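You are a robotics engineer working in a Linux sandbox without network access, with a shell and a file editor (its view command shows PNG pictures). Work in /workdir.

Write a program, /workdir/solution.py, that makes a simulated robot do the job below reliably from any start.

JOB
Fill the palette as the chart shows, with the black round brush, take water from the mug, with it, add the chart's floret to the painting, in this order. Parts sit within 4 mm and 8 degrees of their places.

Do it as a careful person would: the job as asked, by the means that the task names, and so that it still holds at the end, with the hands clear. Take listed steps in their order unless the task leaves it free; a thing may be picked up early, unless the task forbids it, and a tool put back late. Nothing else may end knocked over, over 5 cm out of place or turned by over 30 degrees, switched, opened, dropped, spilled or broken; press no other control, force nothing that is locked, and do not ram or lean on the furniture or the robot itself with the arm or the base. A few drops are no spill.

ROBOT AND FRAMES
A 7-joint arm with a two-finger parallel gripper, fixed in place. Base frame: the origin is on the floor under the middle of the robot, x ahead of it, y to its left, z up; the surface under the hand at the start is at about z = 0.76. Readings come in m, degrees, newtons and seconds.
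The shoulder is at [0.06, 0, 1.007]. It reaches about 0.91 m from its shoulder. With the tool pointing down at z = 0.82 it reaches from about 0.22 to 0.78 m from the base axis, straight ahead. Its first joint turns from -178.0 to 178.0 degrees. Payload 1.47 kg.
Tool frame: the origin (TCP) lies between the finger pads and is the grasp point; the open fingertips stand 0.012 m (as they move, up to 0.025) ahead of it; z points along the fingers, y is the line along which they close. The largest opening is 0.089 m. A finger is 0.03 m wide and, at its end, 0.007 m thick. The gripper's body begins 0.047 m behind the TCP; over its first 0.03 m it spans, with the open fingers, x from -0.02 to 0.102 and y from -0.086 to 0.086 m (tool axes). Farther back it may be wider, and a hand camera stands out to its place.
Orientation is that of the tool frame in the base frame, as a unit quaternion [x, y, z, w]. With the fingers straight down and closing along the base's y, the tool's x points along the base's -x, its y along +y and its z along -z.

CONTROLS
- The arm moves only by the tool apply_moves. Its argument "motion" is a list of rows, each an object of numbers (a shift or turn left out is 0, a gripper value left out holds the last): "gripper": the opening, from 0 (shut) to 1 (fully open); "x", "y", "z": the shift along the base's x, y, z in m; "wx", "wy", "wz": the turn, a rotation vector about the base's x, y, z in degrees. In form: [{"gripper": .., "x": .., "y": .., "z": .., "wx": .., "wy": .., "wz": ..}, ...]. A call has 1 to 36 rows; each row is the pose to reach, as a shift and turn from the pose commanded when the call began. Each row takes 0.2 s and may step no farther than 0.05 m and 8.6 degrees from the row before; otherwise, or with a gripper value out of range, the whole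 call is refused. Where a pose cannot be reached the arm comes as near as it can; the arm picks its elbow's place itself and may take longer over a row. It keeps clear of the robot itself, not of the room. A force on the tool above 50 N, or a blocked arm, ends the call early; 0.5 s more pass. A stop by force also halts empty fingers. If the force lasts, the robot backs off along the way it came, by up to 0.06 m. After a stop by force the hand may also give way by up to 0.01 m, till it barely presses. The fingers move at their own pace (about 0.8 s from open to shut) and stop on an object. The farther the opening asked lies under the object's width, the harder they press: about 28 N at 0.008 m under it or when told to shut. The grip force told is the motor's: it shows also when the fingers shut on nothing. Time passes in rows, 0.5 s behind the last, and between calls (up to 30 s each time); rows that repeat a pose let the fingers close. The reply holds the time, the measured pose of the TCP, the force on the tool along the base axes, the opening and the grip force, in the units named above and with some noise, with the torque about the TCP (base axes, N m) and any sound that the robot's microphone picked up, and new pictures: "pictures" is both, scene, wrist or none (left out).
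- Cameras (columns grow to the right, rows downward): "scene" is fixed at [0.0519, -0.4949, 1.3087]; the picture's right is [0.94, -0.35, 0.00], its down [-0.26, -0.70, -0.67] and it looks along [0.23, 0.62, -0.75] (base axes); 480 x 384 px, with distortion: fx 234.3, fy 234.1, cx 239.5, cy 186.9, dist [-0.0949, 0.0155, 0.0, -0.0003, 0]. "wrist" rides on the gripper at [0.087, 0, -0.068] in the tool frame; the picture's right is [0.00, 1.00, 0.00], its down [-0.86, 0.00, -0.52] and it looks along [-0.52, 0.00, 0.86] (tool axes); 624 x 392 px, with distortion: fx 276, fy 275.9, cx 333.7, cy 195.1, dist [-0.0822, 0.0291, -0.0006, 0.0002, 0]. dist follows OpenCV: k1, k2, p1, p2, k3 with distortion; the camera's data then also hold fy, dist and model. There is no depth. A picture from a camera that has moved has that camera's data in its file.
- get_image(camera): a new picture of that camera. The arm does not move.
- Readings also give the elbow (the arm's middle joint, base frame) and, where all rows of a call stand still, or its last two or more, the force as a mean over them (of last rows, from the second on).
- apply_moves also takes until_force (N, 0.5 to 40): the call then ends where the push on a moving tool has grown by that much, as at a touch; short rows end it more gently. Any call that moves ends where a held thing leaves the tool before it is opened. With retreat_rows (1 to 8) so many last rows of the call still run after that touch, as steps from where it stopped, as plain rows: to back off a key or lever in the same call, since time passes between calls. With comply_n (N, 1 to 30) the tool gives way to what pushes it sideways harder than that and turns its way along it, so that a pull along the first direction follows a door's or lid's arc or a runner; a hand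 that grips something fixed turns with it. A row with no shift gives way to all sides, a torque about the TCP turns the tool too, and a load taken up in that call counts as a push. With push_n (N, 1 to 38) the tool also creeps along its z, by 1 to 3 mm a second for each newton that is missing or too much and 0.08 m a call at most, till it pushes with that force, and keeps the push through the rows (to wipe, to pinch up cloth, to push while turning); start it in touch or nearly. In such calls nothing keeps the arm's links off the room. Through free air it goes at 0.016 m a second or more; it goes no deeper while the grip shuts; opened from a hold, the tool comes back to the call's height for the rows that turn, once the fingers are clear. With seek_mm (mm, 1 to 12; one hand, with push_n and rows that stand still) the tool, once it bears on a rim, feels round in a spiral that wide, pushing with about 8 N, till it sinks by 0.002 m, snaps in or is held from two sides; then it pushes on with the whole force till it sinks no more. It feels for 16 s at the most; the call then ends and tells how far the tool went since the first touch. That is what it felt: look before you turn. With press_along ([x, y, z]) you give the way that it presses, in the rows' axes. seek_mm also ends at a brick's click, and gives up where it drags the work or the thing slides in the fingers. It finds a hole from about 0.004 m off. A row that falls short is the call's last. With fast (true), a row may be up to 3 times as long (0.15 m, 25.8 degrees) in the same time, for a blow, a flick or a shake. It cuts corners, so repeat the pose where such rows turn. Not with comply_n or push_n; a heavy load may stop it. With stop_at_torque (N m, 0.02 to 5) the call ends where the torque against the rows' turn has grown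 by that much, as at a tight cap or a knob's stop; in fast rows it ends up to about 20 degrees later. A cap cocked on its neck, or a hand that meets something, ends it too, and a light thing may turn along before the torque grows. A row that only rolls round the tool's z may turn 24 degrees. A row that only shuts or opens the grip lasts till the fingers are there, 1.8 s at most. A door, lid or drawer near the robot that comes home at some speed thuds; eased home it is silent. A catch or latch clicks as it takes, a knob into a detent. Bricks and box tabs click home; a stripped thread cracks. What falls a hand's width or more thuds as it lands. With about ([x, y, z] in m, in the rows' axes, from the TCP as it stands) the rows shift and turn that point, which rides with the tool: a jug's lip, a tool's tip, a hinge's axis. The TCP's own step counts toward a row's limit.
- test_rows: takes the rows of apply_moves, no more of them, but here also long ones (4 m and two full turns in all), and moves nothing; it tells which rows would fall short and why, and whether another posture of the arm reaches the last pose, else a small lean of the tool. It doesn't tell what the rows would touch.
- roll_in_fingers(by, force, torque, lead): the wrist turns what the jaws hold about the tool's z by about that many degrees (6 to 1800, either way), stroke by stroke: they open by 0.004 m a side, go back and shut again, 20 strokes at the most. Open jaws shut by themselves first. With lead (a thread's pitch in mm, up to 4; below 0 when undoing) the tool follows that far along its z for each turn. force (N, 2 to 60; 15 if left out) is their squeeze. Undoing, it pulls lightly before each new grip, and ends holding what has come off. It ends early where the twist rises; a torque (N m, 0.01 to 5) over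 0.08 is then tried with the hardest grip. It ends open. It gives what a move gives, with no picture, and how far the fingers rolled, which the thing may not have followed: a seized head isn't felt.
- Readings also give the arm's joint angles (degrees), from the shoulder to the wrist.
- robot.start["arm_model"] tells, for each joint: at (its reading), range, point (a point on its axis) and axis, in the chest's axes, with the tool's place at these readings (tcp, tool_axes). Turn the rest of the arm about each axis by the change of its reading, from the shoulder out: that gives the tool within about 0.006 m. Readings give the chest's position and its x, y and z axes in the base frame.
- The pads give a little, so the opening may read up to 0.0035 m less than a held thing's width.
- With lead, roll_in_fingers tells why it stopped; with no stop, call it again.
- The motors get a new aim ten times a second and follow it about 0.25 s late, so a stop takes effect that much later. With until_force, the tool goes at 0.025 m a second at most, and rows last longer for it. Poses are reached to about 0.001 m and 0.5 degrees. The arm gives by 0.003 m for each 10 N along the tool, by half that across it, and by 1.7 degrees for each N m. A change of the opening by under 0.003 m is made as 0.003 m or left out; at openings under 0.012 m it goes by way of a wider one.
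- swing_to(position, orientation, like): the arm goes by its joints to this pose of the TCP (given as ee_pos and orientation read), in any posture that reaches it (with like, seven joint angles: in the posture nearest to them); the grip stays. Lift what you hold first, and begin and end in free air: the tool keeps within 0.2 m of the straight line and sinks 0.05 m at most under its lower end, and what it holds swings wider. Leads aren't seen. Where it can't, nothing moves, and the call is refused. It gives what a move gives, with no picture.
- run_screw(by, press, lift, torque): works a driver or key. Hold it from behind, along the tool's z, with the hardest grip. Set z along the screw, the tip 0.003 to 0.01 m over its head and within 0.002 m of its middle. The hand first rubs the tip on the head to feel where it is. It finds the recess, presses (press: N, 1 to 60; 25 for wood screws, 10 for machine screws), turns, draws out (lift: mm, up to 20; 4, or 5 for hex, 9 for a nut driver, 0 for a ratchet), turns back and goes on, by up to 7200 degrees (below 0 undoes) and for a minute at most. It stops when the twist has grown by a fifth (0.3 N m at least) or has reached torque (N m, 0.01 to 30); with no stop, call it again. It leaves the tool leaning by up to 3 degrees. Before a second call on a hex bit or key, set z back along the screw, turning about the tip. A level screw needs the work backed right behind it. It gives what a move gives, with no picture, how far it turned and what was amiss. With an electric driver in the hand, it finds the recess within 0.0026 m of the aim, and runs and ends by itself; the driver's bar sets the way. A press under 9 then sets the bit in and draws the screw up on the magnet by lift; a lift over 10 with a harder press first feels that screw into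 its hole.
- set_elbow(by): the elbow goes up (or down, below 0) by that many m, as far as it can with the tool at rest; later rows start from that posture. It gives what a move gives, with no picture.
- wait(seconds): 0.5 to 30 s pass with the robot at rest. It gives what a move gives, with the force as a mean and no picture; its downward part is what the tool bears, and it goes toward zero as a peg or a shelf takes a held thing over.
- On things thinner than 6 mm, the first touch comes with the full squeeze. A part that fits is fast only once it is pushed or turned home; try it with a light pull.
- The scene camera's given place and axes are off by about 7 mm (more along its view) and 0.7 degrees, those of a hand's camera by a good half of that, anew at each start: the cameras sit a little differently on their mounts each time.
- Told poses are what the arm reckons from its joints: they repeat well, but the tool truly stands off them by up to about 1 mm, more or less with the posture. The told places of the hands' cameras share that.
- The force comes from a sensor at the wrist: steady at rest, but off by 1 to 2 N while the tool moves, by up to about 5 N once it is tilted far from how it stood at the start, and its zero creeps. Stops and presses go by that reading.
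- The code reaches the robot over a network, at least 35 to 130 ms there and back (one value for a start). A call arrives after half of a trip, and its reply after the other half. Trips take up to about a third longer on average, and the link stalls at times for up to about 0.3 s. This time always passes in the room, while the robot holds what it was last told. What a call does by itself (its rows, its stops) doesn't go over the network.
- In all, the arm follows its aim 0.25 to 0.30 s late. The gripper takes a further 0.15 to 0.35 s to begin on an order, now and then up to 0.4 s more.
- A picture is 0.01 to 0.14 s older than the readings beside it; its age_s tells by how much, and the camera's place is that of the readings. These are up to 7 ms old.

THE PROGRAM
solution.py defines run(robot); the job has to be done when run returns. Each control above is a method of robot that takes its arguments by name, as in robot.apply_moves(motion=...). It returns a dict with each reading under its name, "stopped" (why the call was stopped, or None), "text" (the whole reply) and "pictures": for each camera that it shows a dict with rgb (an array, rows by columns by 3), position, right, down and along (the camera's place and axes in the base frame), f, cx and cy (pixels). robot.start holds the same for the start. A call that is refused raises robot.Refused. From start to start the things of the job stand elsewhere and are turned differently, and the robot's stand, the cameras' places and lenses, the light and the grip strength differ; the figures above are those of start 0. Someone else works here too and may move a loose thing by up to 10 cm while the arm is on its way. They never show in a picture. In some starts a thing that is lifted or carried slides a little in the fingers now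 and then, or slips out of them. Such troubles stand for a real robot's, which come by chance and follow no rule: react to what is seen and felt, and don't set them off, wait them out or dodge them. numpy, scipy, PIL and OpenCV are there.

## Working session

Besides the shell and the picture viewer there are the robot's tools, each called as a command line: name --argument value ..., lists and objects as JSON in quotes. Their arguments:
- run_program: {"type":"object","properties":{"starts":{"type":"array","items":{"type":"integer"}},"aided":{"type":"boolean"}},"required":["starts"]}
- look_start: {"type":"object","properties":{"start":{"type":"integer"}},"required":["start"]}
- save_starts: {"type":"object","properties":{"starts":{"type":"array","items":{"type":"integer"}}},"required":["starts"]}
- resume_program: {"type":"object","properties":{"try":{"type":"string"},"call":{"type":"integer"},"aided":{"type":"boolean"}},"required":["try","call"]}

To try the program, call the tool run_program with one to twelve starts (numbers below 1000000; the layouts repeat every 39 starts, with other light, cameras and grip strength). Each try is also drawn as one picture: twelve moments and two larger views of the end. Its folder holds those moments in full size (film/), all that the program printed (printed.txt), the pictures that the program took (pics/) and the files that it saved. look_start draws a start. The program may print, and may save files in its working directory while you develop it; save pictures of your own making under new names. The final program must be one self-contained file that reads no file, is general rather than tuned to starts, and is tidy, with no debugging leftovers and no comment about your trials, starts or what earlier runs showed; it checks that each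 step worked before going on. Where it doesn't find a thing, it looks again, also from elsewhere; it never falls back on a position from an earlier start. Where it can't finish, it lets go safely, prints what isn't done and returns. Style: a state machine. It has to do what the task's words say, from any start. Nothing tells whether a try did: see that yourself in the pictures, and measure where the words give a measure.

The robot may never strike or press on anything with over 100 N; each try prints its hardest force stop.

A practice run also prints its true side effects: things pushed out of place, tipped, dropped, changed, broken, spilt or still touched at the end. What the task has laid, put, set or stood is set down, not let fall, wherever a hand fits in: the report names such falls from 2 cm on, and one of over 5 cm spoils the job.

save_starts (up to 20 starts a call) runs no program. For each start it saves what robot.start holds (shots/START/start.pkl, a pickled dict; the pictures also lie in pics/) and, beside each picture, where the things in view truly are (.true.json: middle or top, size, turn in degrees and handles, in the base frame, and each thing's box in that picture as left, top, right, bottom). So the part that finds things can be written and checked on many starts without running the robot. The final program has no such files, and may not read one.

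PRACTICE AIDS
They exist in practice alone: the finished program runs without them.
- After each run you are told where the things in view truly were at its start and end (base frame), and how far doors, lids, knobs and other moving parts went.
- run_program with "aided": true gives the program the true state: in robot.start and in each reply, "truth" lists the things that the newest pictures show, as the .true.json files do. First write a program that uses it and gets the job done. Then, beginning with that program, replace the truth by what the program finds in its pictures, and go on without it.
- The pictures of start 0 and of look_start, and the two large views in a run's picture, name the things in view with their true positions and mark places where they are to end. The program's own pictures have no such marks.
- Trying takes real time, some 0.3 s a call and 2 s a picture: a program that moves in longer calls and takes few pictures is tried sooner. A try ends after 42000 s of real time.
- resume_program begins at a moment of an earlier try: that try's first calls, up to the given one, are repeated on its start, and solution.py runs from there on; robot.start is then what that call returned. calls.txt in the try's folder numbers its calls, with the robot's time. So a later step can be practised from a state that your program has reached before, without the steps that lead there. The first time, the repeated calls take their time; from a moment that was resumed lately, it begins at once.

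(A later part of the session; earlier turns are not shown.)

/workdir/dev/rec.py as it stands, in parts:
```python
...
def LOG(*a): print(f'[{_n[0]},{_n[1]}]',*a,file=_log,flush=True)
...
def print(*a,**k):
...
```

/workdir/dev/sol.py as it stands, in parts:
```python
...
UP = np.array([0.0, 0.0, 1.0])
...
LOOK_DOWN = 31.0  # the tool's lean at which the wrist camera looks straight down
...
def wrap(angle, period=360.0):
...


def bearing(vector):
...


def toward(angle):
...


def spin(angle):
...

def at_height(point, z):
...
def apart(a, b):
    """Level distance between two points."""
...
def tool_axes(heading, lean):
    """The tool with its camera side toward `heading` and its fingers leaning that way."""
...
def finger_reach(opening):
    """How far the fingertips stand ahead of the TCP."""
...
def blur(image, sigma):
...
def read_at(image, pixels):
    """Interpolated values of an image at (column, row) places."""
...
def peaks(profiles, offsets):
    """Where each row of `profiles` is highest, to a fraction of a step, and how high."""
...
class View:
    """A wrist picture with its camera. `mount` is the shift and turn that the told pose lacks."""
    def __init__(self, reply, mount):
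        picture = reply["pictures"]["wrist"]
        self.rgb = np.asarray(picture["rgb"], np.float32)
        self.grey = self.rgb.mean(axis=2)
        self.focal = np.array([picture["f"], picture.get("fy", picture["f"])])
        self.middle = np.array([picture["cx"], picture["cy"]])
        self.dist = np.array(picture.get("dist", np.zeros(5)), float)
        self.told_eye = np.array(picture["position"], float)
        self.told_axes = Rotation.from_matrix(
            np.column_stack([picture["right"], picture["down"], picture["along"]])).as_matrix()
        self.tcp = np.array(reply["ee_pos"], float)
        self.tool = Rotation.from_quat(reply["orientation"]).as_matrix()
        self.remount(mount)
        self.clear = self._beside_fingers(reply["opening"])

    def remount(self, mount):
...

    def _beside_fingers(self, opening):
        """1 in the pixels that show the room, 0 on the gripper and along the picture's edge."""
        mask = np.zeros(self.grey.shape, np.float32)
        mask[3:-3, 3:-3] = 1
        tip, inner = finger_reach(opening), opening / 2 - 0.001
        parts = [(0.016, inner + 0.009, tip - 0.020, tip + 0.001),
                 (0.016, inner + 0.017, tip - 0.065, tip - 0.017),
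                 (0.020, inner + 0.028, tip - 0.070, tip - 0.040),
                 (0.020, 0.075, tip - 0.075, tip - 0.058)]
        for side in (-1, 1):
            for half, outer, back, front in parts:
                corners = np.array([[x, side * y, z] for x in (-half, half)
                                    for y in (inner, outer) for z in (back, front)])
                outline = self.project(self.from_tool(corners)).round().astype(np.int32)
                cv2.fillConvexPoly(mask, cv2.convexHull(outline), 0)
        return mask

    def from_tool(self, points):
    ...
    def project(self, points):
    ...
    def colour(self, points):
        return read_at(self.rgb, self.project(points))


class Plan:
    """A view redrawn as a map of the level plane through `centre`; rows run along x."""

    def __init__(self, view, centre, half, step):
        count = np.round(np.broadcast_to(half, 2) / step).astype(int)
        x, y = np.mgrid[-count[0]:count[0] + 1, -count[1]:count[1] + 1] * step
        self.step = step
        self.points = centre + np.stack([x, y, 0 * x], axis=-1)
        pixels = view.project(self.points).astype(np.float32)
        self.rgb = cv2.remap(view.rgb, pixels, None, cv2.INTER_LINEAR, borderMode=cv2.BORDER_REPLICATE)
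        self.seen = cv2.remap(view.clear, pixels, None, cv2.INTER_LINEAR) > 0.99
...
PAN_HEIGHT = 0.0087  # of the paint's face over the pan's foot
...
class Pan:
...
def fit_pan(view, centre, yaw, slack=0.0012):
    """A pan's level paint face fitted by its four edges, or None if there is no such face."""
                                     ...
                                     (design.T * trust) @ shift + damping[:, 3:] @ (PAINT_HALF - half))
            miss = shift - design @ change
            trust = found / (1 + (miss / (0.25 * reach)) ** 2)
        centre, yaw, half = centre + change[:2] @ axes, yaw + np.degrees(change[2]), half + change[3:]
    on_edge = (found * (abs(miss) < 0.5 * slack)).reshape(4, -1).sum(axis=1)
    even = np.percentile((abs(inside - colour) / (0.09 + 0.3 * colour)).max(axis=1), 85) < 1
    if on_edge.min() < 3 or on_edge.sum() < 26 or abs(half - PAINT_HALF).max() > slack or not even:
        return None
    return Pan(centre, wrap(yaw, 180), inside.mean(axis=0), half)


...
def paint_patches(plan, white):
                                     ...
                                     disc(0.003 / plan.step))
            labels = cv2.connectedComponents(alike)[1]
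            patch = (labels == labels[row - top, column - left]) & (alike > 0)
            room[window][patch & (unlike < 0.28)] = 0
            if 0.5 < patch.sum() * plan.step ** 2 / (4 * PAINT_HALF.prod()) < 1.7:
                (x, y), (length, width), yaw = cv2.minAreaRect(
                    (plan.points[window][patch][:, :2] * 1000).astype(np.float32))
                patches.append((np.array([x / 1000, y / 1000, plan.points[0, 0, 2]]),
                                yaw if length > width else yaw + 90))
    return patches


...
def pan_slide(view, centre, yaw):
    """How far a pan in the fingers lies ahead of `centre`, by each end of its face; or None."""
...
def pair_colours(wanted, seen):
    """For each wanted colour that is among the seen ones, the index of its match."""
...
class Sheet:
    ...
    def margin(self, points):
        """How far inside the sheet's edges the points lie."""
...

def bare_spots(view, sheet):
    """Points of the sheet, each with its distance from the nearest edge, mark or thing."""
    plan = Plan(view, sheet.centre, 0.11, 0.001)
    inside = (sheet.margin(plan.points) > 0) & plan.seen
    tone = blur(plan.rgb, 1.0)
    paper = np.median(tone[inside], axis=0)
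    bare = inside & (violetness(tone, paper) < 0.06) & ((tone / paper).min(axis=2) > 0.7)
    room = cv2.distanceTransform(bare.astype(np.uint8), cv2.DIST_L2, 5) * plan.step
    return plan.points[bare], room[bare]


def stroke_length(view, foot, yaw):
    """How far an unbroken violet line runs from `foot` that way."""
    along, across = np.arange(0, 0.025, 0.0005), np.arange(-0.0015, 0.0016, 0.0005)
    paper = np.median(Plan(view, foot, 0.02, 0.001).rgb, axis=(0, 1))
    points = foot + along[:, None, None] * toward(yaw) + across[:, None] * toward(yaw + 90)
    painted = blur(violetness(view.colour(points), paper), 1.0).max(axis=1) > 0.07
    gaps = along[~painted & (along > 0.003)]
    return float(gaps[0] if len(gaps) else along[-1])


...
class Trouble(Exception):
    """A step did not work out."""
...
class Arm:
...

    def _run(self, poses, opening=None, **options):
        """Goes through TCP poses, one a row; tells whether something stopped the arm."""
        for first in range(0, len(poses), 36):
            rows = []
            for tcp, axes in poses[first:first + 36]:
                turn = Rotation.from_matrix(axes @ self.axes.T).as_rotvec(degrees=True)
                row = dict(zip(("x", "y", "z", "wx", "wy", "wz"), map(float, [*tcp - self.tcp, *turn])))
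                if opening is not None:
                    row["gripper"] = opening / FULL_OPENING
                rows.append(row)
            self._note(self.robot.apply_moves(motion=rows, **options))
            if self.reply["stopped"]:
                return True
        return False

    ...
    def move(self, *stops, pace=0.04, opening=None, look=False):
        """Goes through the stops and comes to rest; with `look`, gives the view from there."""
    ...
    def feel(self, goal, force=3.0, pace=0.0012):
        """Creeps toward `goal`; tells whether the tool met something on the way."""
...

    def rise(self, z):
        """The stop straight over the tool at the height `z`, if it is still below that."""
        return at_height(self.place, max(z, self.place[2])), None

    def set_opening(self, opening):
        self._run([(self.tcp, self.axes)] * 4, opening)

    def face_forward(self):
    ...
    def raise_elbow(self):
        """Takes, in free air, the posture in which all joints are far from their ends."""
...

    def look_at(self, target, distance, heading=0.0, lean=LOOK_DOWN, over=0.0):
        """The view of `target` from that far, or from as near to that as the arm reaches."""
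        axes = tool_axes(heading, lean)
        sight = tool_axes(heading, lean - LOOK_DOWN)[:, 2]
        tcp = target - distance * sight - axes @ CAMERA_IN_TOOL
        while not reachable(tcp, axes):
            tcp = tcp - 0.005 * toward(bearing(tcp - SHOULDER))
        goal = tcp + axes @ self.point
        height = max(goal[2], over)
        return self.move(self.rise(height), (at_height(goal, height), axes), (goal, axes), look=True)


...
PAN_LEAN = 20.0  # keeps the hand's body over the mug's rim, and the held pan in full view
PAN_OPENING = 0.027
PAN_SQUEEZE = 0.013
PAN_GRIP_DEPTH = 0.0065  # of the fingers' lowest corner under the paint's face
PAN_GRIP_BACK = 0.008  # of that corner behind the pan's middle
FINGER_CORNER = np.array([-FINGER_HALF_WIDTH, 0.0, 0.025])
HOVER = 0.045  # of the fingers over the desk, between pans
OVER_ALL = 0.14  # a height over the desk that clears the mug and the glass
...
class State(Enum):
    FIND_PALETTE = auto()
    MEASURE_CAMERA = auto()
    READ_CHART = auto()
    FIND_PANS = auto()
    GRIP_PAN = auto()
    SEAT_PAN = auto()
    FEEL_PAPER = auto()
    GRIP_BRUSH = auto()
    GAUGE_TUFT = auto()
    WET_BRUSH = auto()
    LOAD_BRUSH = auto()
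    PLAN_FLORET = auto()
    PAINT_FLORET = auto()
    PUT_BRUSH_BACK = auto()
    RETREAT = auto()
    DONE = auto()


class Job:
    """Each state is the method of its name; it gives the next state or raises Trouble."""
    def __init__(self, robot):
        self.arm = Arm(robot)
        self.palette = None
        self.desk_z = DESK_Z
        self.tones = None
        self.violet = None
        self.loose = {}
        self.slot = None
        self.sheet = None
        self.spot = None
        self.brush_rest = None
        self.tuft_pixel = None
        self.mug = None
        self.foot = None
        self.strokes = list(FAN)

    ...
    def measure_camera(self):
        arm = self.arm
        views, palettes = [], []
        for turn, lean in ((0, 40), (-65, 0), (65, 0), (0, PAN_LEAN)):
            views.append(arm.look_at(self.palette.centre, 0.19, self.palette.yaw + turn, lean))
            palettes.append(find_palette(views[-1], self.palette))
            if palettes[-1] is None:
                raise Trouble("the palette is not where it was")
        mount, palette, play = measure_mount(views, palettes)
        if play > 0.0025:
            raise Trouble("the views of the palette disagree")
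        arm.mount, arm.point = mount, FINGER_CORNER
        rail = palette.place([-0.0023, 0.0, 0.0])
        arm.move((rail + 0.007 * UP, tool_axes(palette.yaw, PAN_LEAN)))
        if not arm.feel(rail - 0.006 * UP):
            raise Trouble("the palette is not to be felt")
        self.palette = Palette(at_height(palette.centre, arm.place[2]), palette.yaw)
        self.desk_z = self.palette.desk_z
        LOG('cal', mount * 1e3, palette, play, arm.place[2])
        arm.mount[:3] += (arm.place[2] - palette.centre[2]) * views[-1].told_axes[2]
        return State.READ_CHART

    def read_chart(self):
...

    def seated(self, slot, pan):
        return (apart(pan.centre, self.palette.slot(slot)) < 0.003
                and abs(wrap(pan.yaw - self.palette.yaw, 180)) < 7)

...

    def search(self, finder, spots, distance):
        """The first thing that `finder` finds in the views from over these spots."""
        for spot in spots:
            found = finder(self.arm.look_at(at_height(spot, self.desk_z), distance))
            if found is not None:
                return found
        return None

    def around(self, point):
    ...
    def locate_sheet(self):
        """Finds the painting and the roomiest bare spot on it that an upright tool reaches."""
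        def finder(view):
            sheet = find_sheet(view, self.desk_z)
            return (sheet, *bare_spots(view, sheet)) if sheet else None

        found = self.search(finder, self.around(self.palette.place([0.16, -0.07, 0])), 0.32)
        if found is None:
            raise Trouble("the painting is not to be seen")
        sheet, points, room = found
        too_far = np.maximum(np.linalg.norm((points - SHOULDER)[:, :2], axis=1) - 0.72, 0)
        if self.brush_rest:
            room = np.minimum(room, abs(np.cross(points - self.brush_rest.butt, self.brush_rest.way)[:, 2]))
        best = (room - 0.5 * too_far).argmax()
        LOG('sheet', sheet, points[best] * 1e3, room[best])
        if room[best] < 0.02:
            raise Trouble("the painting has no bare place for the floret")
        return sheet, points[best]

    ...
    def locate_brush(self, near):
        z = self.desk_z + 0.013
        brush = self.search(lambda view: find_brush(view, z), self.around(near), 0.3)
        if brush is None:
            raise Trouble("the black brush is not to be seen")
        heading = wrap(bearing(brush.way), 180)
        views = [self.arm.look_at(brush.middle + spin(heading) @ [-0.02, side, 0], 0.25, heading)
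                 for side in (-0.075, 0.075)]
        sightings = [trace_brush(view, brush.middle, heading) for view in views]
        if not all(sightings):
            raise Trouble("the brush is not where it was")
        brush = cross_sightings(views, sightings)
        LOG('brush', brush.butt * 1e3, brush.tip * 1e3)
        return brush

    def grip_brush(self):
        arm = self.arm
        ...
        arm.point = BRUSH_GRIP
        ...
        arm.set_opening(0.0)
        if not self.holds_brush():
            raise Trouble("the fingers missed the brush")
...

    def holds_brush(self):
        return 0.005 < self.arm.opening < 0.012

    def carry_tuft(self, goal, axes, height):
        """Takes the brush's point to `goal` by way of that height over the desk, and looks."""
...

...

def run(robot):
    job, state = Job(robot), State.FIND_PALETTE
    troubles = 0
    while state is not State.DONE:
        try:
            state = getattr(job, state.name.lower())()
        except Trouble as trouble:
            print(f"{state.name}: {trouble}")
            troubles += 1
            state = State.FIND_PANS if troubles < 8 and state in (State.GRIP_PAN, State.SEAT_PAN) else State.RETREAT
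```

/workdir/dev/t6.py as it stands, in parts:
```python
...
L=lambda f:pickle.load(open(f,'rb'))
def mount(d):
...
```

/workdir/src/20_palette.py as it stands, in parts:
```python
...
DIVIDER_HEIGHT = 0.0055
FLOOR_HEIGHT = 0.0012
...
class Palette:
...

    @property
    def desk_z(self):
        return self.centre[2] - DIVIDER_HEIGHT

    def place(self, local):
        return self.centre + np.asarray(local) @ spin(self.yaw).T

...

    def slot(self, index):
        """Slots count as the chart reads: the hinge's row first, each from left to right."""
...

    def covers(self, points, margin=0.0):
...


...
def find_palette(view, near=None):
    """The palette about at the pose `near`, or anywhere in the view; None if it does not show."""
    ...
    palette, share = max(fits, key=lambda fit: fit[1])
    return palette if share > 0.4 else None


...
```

View /workdir/v/a.png

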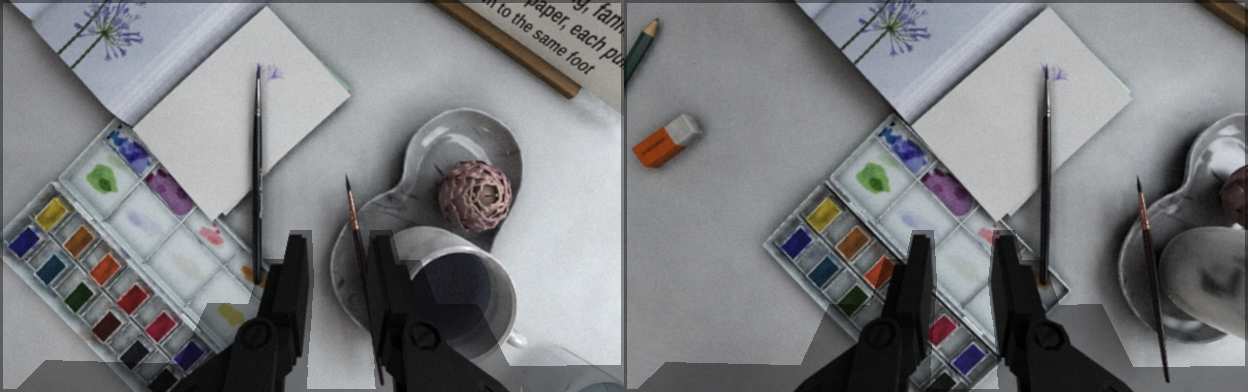

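```bash
cd /workdir && python3 - <<'E'
s=open('src/10_base.py').read()
s=s.replace('''        return read_at(self.rgb, self.project(points))
''','''        return read_at(self.rgb, self.project(points))

    def finger_offset(self):
        """How far along the tool's y the dark fingers show from where they should."""
        offsets = self.opening / 2 + 0.007 + np.arange(-0.004, 0.004, 0.0002)
        edges = []
        for side in (1, -1):
            points = np.array([[[0.013, side * y, z] for y in offsets]
                               for z in np.linspace(0.012, 0.022, 8)])
            shade = np.log(self.colour(self.from_tool(points)).mean(axis=2) + 10)
            edges.append(np.median(peaks(shade[:, 6:] - shade[:, :-6], offsets[3:-3])[0]))
        return (edges[0] - edges[1]) / 2
''').replace('''        self.remount(mount)
        self.clear = self._beside_fingers(reply["opening"])
''','''        self.opening = reply["opening"]
        self.remount(mount)
        self.clear = self._beside_fingers()
''').replace("_beside_fingers(self, opening)","_beside_fingers(self)").replace("finger_reach(opening), opening / 2","finger_reach(self.opening), self.opening / 2")
s=s.rstrip()+'''

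    def bare_spots(self, inside):
        """The unmarked points of a region, and how far each is from an edge, a mark or a thing."""
        inside = inside & self.seen
        tone = blur(self.rgb, 1.0)
        tone /= np.median(tone[inside], axis=0)
        bare = inside & (np.ptp(tone, axis=2) < 0.08) & (tone.min(axis=2) > 0.7)
        room = ndimage.distance_transform_edt(np.pad(bare, 1))[1:-1, 1:-1] * self.step
        return self.points[bare], room[bare]


'''
open('src/10_base.py','w').write(s)
s=open('src/60_sheet.py').read()
s=s[:s.index('def bare_spots')]+s[s.index('def stroke_length'):]
open('src/60_sheet.py','w').write(s)
s=open('src/20_palette.py').read()
s=s.replace("    return palette if share > 0.4 else None","    LOG('share', round(share, 2))\n    return palette if share > 0.4 else None")
open('src/20_palette.py','w').write(s)
s=open('src/70_arm.py').read()
s=s.replace('''    def _run(self''','''    @property
    def holds(self):
        return self.opening > 0.004 and self.reply["grip_force"] > 5

    def _run(self''')
s=s.replace('''    def rise(self''','''    def touch(self, goal, depth, force=3.0):
        """Feels down through `goal`, `depth` past it at most; tells how far over it the tool stands."""
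        self.feel(goal - depth * UP, force)
        return self.place[2] - goal[2]

    def rise(self''')
s=s.replace('''    def set_opening(self, opening):
        self._run([(self.tcp, self.axes)] * 4, opening)
''','''    def set_opening(self, opening, lift=0.0):
        """Moves the fingers, after a lift that keeps them from dragging what they stand on."""
        if lift:
            self.move((self.place + lift * UP, None))
        self._run([(self.tcp, self.axes)] * 4, opening)
''')
s=s.replace(", lean=LOOK_DOWN, over=0.0):",", lean=LOOK_DOWN):").replace('''        height = max(goal[2], over)
        return self.move(self.rise(height), (at_height(goal, height), axes), (goal, axes), look=True)
''','''        return self.move(self.rise(goal[2]), (goal, axes), look=True)
''')
open('src/70_arm.py','w').write(s)

s=open('src/80_job.py').read()
def between(a,b,new):
    global s
    i=s.index(a); j=s.index(b,i) if b else len(s); s=s[:i]+new+s[j:]
s=s.replace("    FEEL_PAPER = auto()","    RESCUE_PAN = auto()\n    SET_PAN_DOWN = auto()\n    FEEL_PAPER = auto()")
s=s.replace("        self.slot = None\n        self.sheet","        self.slot = None\n        self.doubted = set()\n        self.rescues = 0\n        self.spare = None\n        self.sheet")
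s=s.replace('''        return State.READ_CHART
''','''        for view in views:
            view.remount(arm.mount)
        LOG('fing', np.array([view.finger_offset() for view in views]) * 1e3)
        arm.mount[0] -= np.median([view.finger_offset() for view in views])
        return State.READ_CHART
''')
between("    def seated(self","    def search(self",'''    def locate_palette(self, view):
        """Updates the palette's pose from a view; tells whether it still was about in its place."""
        palette = stayed = find_palette(view, self.palette)
        if palette is None:
            palette = self.search(find_palette, self.around(self.palette.place([-0.08, 0, 0])), 0.35)
        if palette is None:
            raise Trouble("the palette is not to be seen")
        self.palette = Palette(at_height(palette.centre, self.palette.centre[2]), palette.yaw)
        return stayed is not None

    def seated(self, slot, pan):
        return (apart(pan.centre, self.palette.slot(slot)) < 0.0035
                and abs(wrap(pan.yaw - self.palette.yaw, 180)) < 7)

    def find_pans(self):
        """Takes stock of all twelve pans, in the palette or out of it."""
        arm, sightings = self.arm, []
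        spots = ((-0.06, 0), (-0.07, 0.17), (-0.05, -0.17), (-0.17, -0.12), (-0.17, 0.12),
                 (0.05, 0.25), (0.05, -0.2))
        for count, (x, y) in enumerate(spots, start=1):
            view = arm.look_at(self.palette.place([x, y, 0]), 0.28)
            if count == 1:
                self.locate_palette(view)
                arm.raise_elbow()
            if count == 2:
                plan = Plan(view, self.palette.place([-0.1, 0, -DIVIDER_HEIGHT]), (0.06, 0.12), 0.002)
                points, room = plan.bare_spots(~self.palette.covers(plan.points))
                self.spare = points[room.argmax()]
            for pan in find_pans(view, at_height(view.eye, self.desk_z + PAN_HEIGHT), (0.22, 0.3)):
                same = [seen for seen in sightings if apart(seen[0].centre, pan.centre) < 0.013]
                if same:
                    same[0].append(pan)
                else:
                    sightings.append([pan])
            colours = [np.mean([pan.colour for pan in seen], axis=0) for seen in sightings]
            pans = {slot: sightings[index][0] for slot, index in pair_colours(self.tones, colours).items()}
            self.loose = {slot: pan for slot, pan in pans.items()
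                          if slot in self.doubted or not self.seated(slot, pan)}
            LOG('pans', count, len(sightings), len(pans), list(self.loose))
            if len(pans) == len(self.tones) and not self.loose:
                return State.FEEL_PAPER
            if len(pans) == len(self.tones) and count >= 3:
                return self.next_pan()
        raise Trouble("some pans are not to be seen")

    def next_pan(self):
        if not self.loose:
            return State.FIND_PANS
        astray = [slot for slot, pan in self.loose.items()
                  if slot in self.doubted or self.palette.covers(pan.centre, 0.01)]
        self.slot = min(astray or self.loose)
        return State.RESCUE_PAN if astray else State.GRIP_PAN

    def aim_at_pan(self, heading, back=PAN_GRIP_BACK):
        """The tool's axes for a grip on a pan; moves then steer the middle of that pan's face."""
        axes = tool_axes(heading, PAN_LEAN)
        self.arm.point = FINGER_CORNER + (back * toward(heading) + PAN_GRIP_DEPTH * UP) @ axes
        return axes

    def grip_pan(self):
        arm, pan = self.arm, self.loose.pop(self.slot)
        axes = self.aim_at_pan(pan.yaw)
        hover = at_height(pan.centre, self.desk_z + HOVER)
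        view = arm.move(arm.rise(hover[2]), (hover, axes), opening=PAN_OPENING, look=True)
        pan = fit_pan(view, pan.centre, pan.yaw)
        self.doubted.add(self.slot)
        if pan is None:
            raise Trouble("the pan is not where it was")
        arm.move((pan.centre + 0.010 * UP, self.aim_at_pan(pan.yaw)))
        early = arm.touch(pan.centre, 0.006)
        LOG('touch', self.slot, early * 1e3)
        if early > 0:
            raise Trouble("the fingers do not get down beside the pan")
        arm.set_opening(PAN_SQUEEZE, lift=PAN_HEIGHT - PAN_GRIP_DEPTH)
        if not arm.holds or arm.opening > 0.022:
            raise Trouble("the fingers missed the pan")
        return State.SEAT_PAN

    def seat_pan(self):
        """Lets go only when the fingers reach the dividers, for then the pan is between them."""
        arm = self.arm
        for nudge in ((0, 0), (0, 0), (0, 0.001), (0, -0.001), (0.0012, 0), (-0.0012, 0)):
            seat = self.palette.slot(self.slot) + PAN_GRIP_DEPTH * UP
            over = at_height(seat, self.desk_z + CARRY)
            view = arm.move(arm.rise(over[2]), (over, self.aim_at_pan(self.palette.yaw)),
                            (seat + 0.009 * UP, None), pace=0.03, look=True)
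            slide = pan_slide(view, arm.place, self.palette.yaw)
            LOG('held', arm.opening, slide if slide is None else slide * 1e3)
            if not arm.holds or slide is None:
                raise Trouble("the pan slipped in the fingers")
            if not self.locate_palette(view):
                continue
            shift = spin(self.palette.yaw) @ [nudge[0] - slide.mean(), nudge[1], PAN_GRIP_DEPTH]
            seat = self.palette.slot(self.slot) + shift
            arm.move((seat + 0.006 * UP, self.aim_at_pan(self.palette.yaw)))
            early = arm.touch(seat, 0.003)
            LOG('seat', (arm.place - seat) * 1e3)
            if early < 0.0012:
                break
        else:
            raise Trouble("the pan does not go into its slot")
        arm.set_opening(PAN_OPENING, lift=0.0005)
        view = arm.move(arm.rise(self.desk_z + HOVER), look=True)
        self.locate_palette(view)
        face = self.palette.slot(self.slot) + SEATED_FACE * UP
        pan = fit_pan(view, face, self.palette.yaw)
        LOG('seated', pan and (pan.centre - face) @ spin(self.palette.yaw) * 1e3, self.palette.centre * 1e3)
        if pan is None or not self.seated(self.slot, pan):
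            raise Trouble("the pan does not sit in its slot")
        self.doubted.discard(self.slot)
        return self.next_pan()

    def rescue_pan(self):
        """Takes up a pan that may lie tilted, on something or hemmed in, by any grip that holds."""
        arm, last = self.arm, self.loose.pop(self.slot)
        arm.point = FINGER_CORNER
        view = arm.look_at(last.centre, 0.19)
        pans = find_pans(view, last.centre + 0.004 * UP, 0.04, slack=0.003)
        match = pair_colours([self.tones[self.slot]], [pan.colour for pan in pans])
        LOG('rescue', self.slot, match and pans[match[0]])
        if not match:
            raise Trouble("the pan is not where it was")
        pan = pans[match[0]]
        hover = at_height(pan.centre, self.desk_z + 0.034)
        if self.seated(self.slot, pan):
            face = self.palette.slot(self.slot) + SEATED_FACE * UP
            arm.move((hover, tool_axes(pan.yaw, PAN_LEAN)), (face + 0.008 * UP, None), opening=0.008)
            early = arm.touch(face, 0.003)
            LOG('top', early * 1e3)
            if early < 0.0015:
                self.doubted.discard(self.slot)
                return self.next_pan()
        for _ in RESCUE_GRIPS:
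            turn, back, opening = RESCUE_GRIPS[self.rescues % len(RESCUE_GRIPS)]
            self.rescues += 1
            heading = wrap(pan.yaw + turn) if abs(pan.yaw + turn) < 120 else wrap(pan.yaw + turn, 180)
            axes = self.aim_at_pan(heading, back)
            arm.move(arm.rise(hover[2]), (hover, axes), opening=opening)
            arm.touch(at_height(hover, self.desk_z), 0.0)
            arm.set_opening(PAN_SQUEEZE, lift=0.0007 + finger_reach(0.02) - finger_reach(opening))
            LOG('  grip', turn, back, (arm.place[2] - self.desk_z - PAN_GRIP_DEPTH) * 1e3, arm.opening)
            if arm.holds:
                return State.SET_PAN_DOWN
        raise Trouble("the pan is not to be gripped")

    def set_pan_down(self):
        """Stands the held pan on the bare desk, from where it can be gripped afresh."""
        arm = self.arm
        heading = self.palette.yaw
        if arm.opening > 0.025:
            heading += np.copysign(90, bearing(arm.axes[:, 0]))
        over = at_height(self.spare, max(arm.place[2] + 0.014, self.desk_z + CARRY))
        arm.move(arm.rise(over[2]), (over, tool_axes(heading, PAN_LEAN)), pace=0.03)
        arm.touch(self.spare, 0.0)
        arm.set_opening(arm.opening + 0.012)
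        self.doubted.discard(self.slot)
        self.rescues = 0
        return State.FIND_PANS

''')
s=s.replace("HOVER = 0.045","""RESCUE_GRIPS = ((0, 0.008, 0.027), (90, 0.010, 0.038), (-90, 0.010, 0.038), (0, -0.004, 0.024),
                (0, 0.018, 0.024))  # the turn from the pan's length, the corner's place, the opening
SEATED_FACE = FLOOR_HEIGHT + PAN_HEIGHT - DIVIDER_HEIGHT  # a seated pan's paint over the dividers
CARRY = 0.027  # a carried pan's paint over the desk
HOVER = 0.045""")
s=s.replace('''            return (sheet, *bare_spots(view, sheet)) if sheet else None
''','''            return (sheet, Plan(view, sheet.centre, 0.11, 0.001)) if sheet else None
''').replace("        sheet, points, room = found\n","        sheet, plan = found\n        points, room = plan.bare_spots(sheet.margin(plan.points) > 0)\n")
s=s.replace("[-0.02, side, 0], 0.25, heading)","[-0.052, side, 0], 0.26, heading)").replace("(-0.075, 0.075)","(-0.085, 0.085)")
between("    def holds_brush","    def carry_tuft","")
s=s.replace("self.holds_brush()","arm.holds")
between("def run(robot)",None,'''def run(robot):
    job, state = Job(robot), State.FIND_PALETTE
    troubles = 0
    while state is not State.DONE:
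        try:
            state = getattr(job, state.name.lower())()
        except Trouble as trouble:
            print(f"{state.name}: {trouble}"[:90])
            troubles += 1
            if troubles < 12 and State.FIND_PANS.value < state.value < State.FEEL_PAPER.value:
                state = State.SET_PAN_DOWN if job.arm.holds else State.FIND_PANS
            else:
                state = State.RETREAT if state is not State.RETREAT else State.DONE
''')
open('src/80_job.py','w').write(s)
s=open('src/30_pans.py').read()
s=s.replace("Pan(centre, wrap(yaw, 180),","Pan(centre, float(yaw),").replace("yaw if length > width else yaw + 90))","wrap(yaw if length > width else yaw + 90, 180)))")
open('src/30_pans.py','w').write(s)
E
sh dev/build.sh rec; sed -i '1i def LOG(*a): pass' dev/sol.py; sed -i 's/^if \[ -n "\$1" \].*/&\nsed -i "1i def LOG(*a): pass" dev\/sol.py/' dev/build.sh; cat > dev/t10.py <<'E'
from t6 import *
for d in ('runs/011_start0','runs/011_start1','runs/011_start2','runs/010_start4'):
    print(np.array([View(L(f),mount(d)).finger_offset() for f in sorted(glob.glob(d+'/*.pkl'))[:12]])*1e3)
E
python3 dev/t10.py
```

```text
[ 0.194  0.581  1.757 -0.973  0.585  0.913  0.026 -0.01  -0.08   0.577  0.444  0.127]
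[ 1.252  1.444  0.396  0.765  1.113 -0.808  1.433  1.122  1.278  1.43   0.984  1.191]
[-0.404 -0.489  0.343 -0.668 -0.293  0.263 -0.515 -0.626 -0.486 -0.483 -0.477 -0.351]
[-0.105 -0.106 -0.714  0.376 -0.305  0.276 -0.113  0.088 -0.196 -0.153 -0.02   0.098]
```

run_program --starts '[1,4]' --aided true

```text
start 1: the program ran to its end; ended at 310 s after 161 calls; force stops 0; side effects: none; picture: runs/012_start1/film.png
truly, at the start (base frame, m): lemon yellow paint pan middle [0.579, 0.175, 0.764], turned -90.0 degrees; yellow ochre paint pan middle [0.558, -0.224, 0.764], turned -112.0 degrees; orange paint pan middle [0.5, -0.247, 0.764], turned -119.0 degrees; scarlet paint pan middle [0.641, 0.211, 0.764], turned -95.0 degrees; rose paint pan middle [0.552, -0.165, 0.764], turned -89.0 degrees; violet paint pan middle [0.631, 0.171, 0.764], turned -89.0 degrees; ultramarine paint pan middle [0.619, -0.24, 0.764], turned -105.0 degrees; turquoise paint pan middle [0.478, 0.232, 0.764], turned -74.0 degrees; sap green paint pan middle [0.607, -0.16, 0.764], turned -92.0 degrees; burnt sienna paint pan middle [0.483, 0.181, 0.764], turned -95.0 degrees; blue grey paint pan middle [0.558, 0.218, 0.764], turned -99.0 degrees; lamp black paint pan middle [0.483, -0.163, 0.764], turned -84.0 degrees; black round brush middle [0.755, -0.056, 0.774], turned -57.0 degrees; marbled mug middle [0.765, -0.218, 0.812], turned -98.0 degrees; begun flower painting middle [0.799, -0.003, 0.769], its own corners [[0.728, 0.075, 0.769], [0.701, -0.041, 0.769], [0.871, -0.081, 0.769], [0.898, 0.035, 0.769]], 100% lying open; eraser middle [0.58, 0.27, 0.766], turned -20.0 degrees
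truly, at the end (base frame, m): lemon yellow paint pan middle [0.614, 0.092, 0.766], turned -101.0 degrees; yellow ochre paint pan middle [0.607, 0.055, 0.766], turned -101.0 degrees; orange paint pan middle [0.6, 0.017, 0.766], turned -101.0 degrees; scarlet paint pan middle [0.593, -0.021, 0.766], turned -101.0 degrees; rose paint pan middle [0.585, -0.058, 0.766], turned -101.0 degrees; violet paint pan middle [0.579, -0.097, 0.766], turned -101.0 degrees; ultramarine paint pan middle [0.576, 0.099, 0.766], turned -101.0 degrees; turquoise paint pan middle [0.568, 0.062, 0.766], turned -101.0 degrees; sap green paint pan middle [0.561, 0.024, 0.766], turned -101.0 degrees; burnt sienna paint pan middle [0.555, -0.014, 0.766], turned -101.0 degrees; blue grey paint pan middle [0.546, -0.051, 0.766], turned -101.0 degrees; lamp black paint pan middle [0.541, -0.089, 0.766], turned -102.0 degrees; black round brush middle [0.756, -0.057, 0.774], turned -56.0 degrees; marbled mug middle [0.765, -0.218, 0.812], turned -98.0 degrees; begun flower painting middle [0.799, -0.003, 0.769], its own corners [[0.728, 0.075, 0.769], [0.701, -0.041, 0.769], [0.871, -0.081, 0.769], [0.898, 0.035, 0.769]], 100% lying open; palette lid middle [0.666, -0.015, 0.762], turned to 180.0 degrees (shut 0.0, open 180.0)
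truly, parts that move: palette lid turns from 0 (shut) to 180 (open) degrees: 180 at the start, 180 to 180 on the way, 180 at the end; pad cover turns from 0 (shut) to 184 (open) degrees: -0 at the start, -0 to -0 on the way, -0 at the end
[52] GRIP_BRUSH: the brush is not where it was

start 4: the program ran to its end; ended at 393 s after 203 calls; force stops 0; side effects: none; picture: runs/012_start4/film.png
truly, at the start (base frame, m): lemon yellow paint pan middle [0.566, 0.179, 0.764], turned -96.0 degrees; yellow ochre paint pan middle [0.559, -0.246, 0.764], turned -88.0 degrees; orange paint pan middle [0.482, -0.247, 0.764], turned -60.0 degrees; scarlet paint pan middle [0.628, 0.21, 0.764], turned -94.0 degrees; rose paint pan middle [0.557, -0.192, 0.764], turned -64.0 degrees; violet paint pan middle [0.633, 0.17, 0.764], turned -90.0 degrees; ultramarine paint pan middle [0.625, -0.209, 0.764], turned -83.0 degrees; turquoise paint pan middle [0.485, 0.207, 0.764], turned -74.0 degrees; sap green paint pan middle [0.631, -0.16, 0.764], turned -106.0 degrees; burnt sienna paint pan middle [0.5, 0.158, 0.764], turned -92.0 degrees; blue grey paint pan middle [0.563, 0.221, 0.764], turned -95.0 degrees; lamp black paint pan middle [0.484, -0.16, 0.764], turned -87.0 degrees; black round brush middle [0.755, -0.056, 0.774], turned -57.0 degrees; marbled mug middle [0.784, -0.229, 0.812], turned -85.0 degrees; begun flower painting middle [0.799, -0.003, 0.769], its own corners [[0.728, 0.075, 0.769], [0.701, -0.041, 0.769], [0.871, -0.081, 0.769], [0.898, 0.035, 0.769]], 100% lying open; folding palette middle [0.574, 0.003, 0.766], turned -101.0 degrees
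truly, at the end (base frame, m): lemon yellow paint pan middle [0.612, 0.092, 0.766], turned -100.0 degrees; yellow ochre paint pan middle [0.605, 0.054, 0.766], turned -100.0 degrees; orange paint pan middle [0.599, 0.016, 0.766], turned -100.0 degrees; scarlet paint pan middle [0.593, -0.022, 0.766], turned -100.0 degrees; rose paint pan middle [0.586, -0.061, 0.766], turned -100.0 degrees; violet paint pan middle [0.58, -0.099, 0.766], turned -100.0 degrees; ultramarine paint pan middle [0.573, 0.097, 0.766], turned -100.0 degrees; turquoise paint pan middle [0.567, 0.059, 0.766], turned -100.0 degrees; sap green paint pan middle [0.561, 0.022, 0.766], turned -100.0 degrees; burnt sienna paint pan middle [0.554, -0.015, 0.766], turned -100.0 degrees; blue grey paint pan middle [0.546, -0.054, 0.766], turned -100.0 degrees; lamp black paint pan middle [0.542, -0.092, 0.766], turned -99.0 degrees; black round brush middle [0.586, -0.076, 0.992], turned -100.0 degrees; marbled mug middle [0.784, -0.229, 0.812], turned -85.0 degrees; begun flower painting middle [0.8, -0.003, 0.769], its own corners [[0.728, 0.075, 0.769], [0.701, -0.041, 0.769], [0.871, -0.081, 0.769], [0.898, 0.034, 0.769]], 100% lying open; brush tuft middle [0.643, -0.086, 0.911], turned to 0.0 degrees (shut 0.0, open 75.0)
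truly, parts that move: palette lid turns from 0 (shut) to 180 (open) degrees: 180 at the start, 180 to 180 on the way, 180 at the end; pad cover turns from 0 (shut) to 184 (open) degrees: -0 at the start, -0 to -0 on the way, -0 at the end; brush tuft turns from 0 (shut) to 75 (open) degrees: 0 at the start, -0.2 to 0 on the way, 0 at the end
[12] SEAT_PAN: the pan does not sit in its slot
[23] SEAT_PAN: the pan does not sit in its slot
[31] SEAT_PAN: the pan does not sit in its slot
[79] GAUGE_TUFT: the brush slid in the fingers
```

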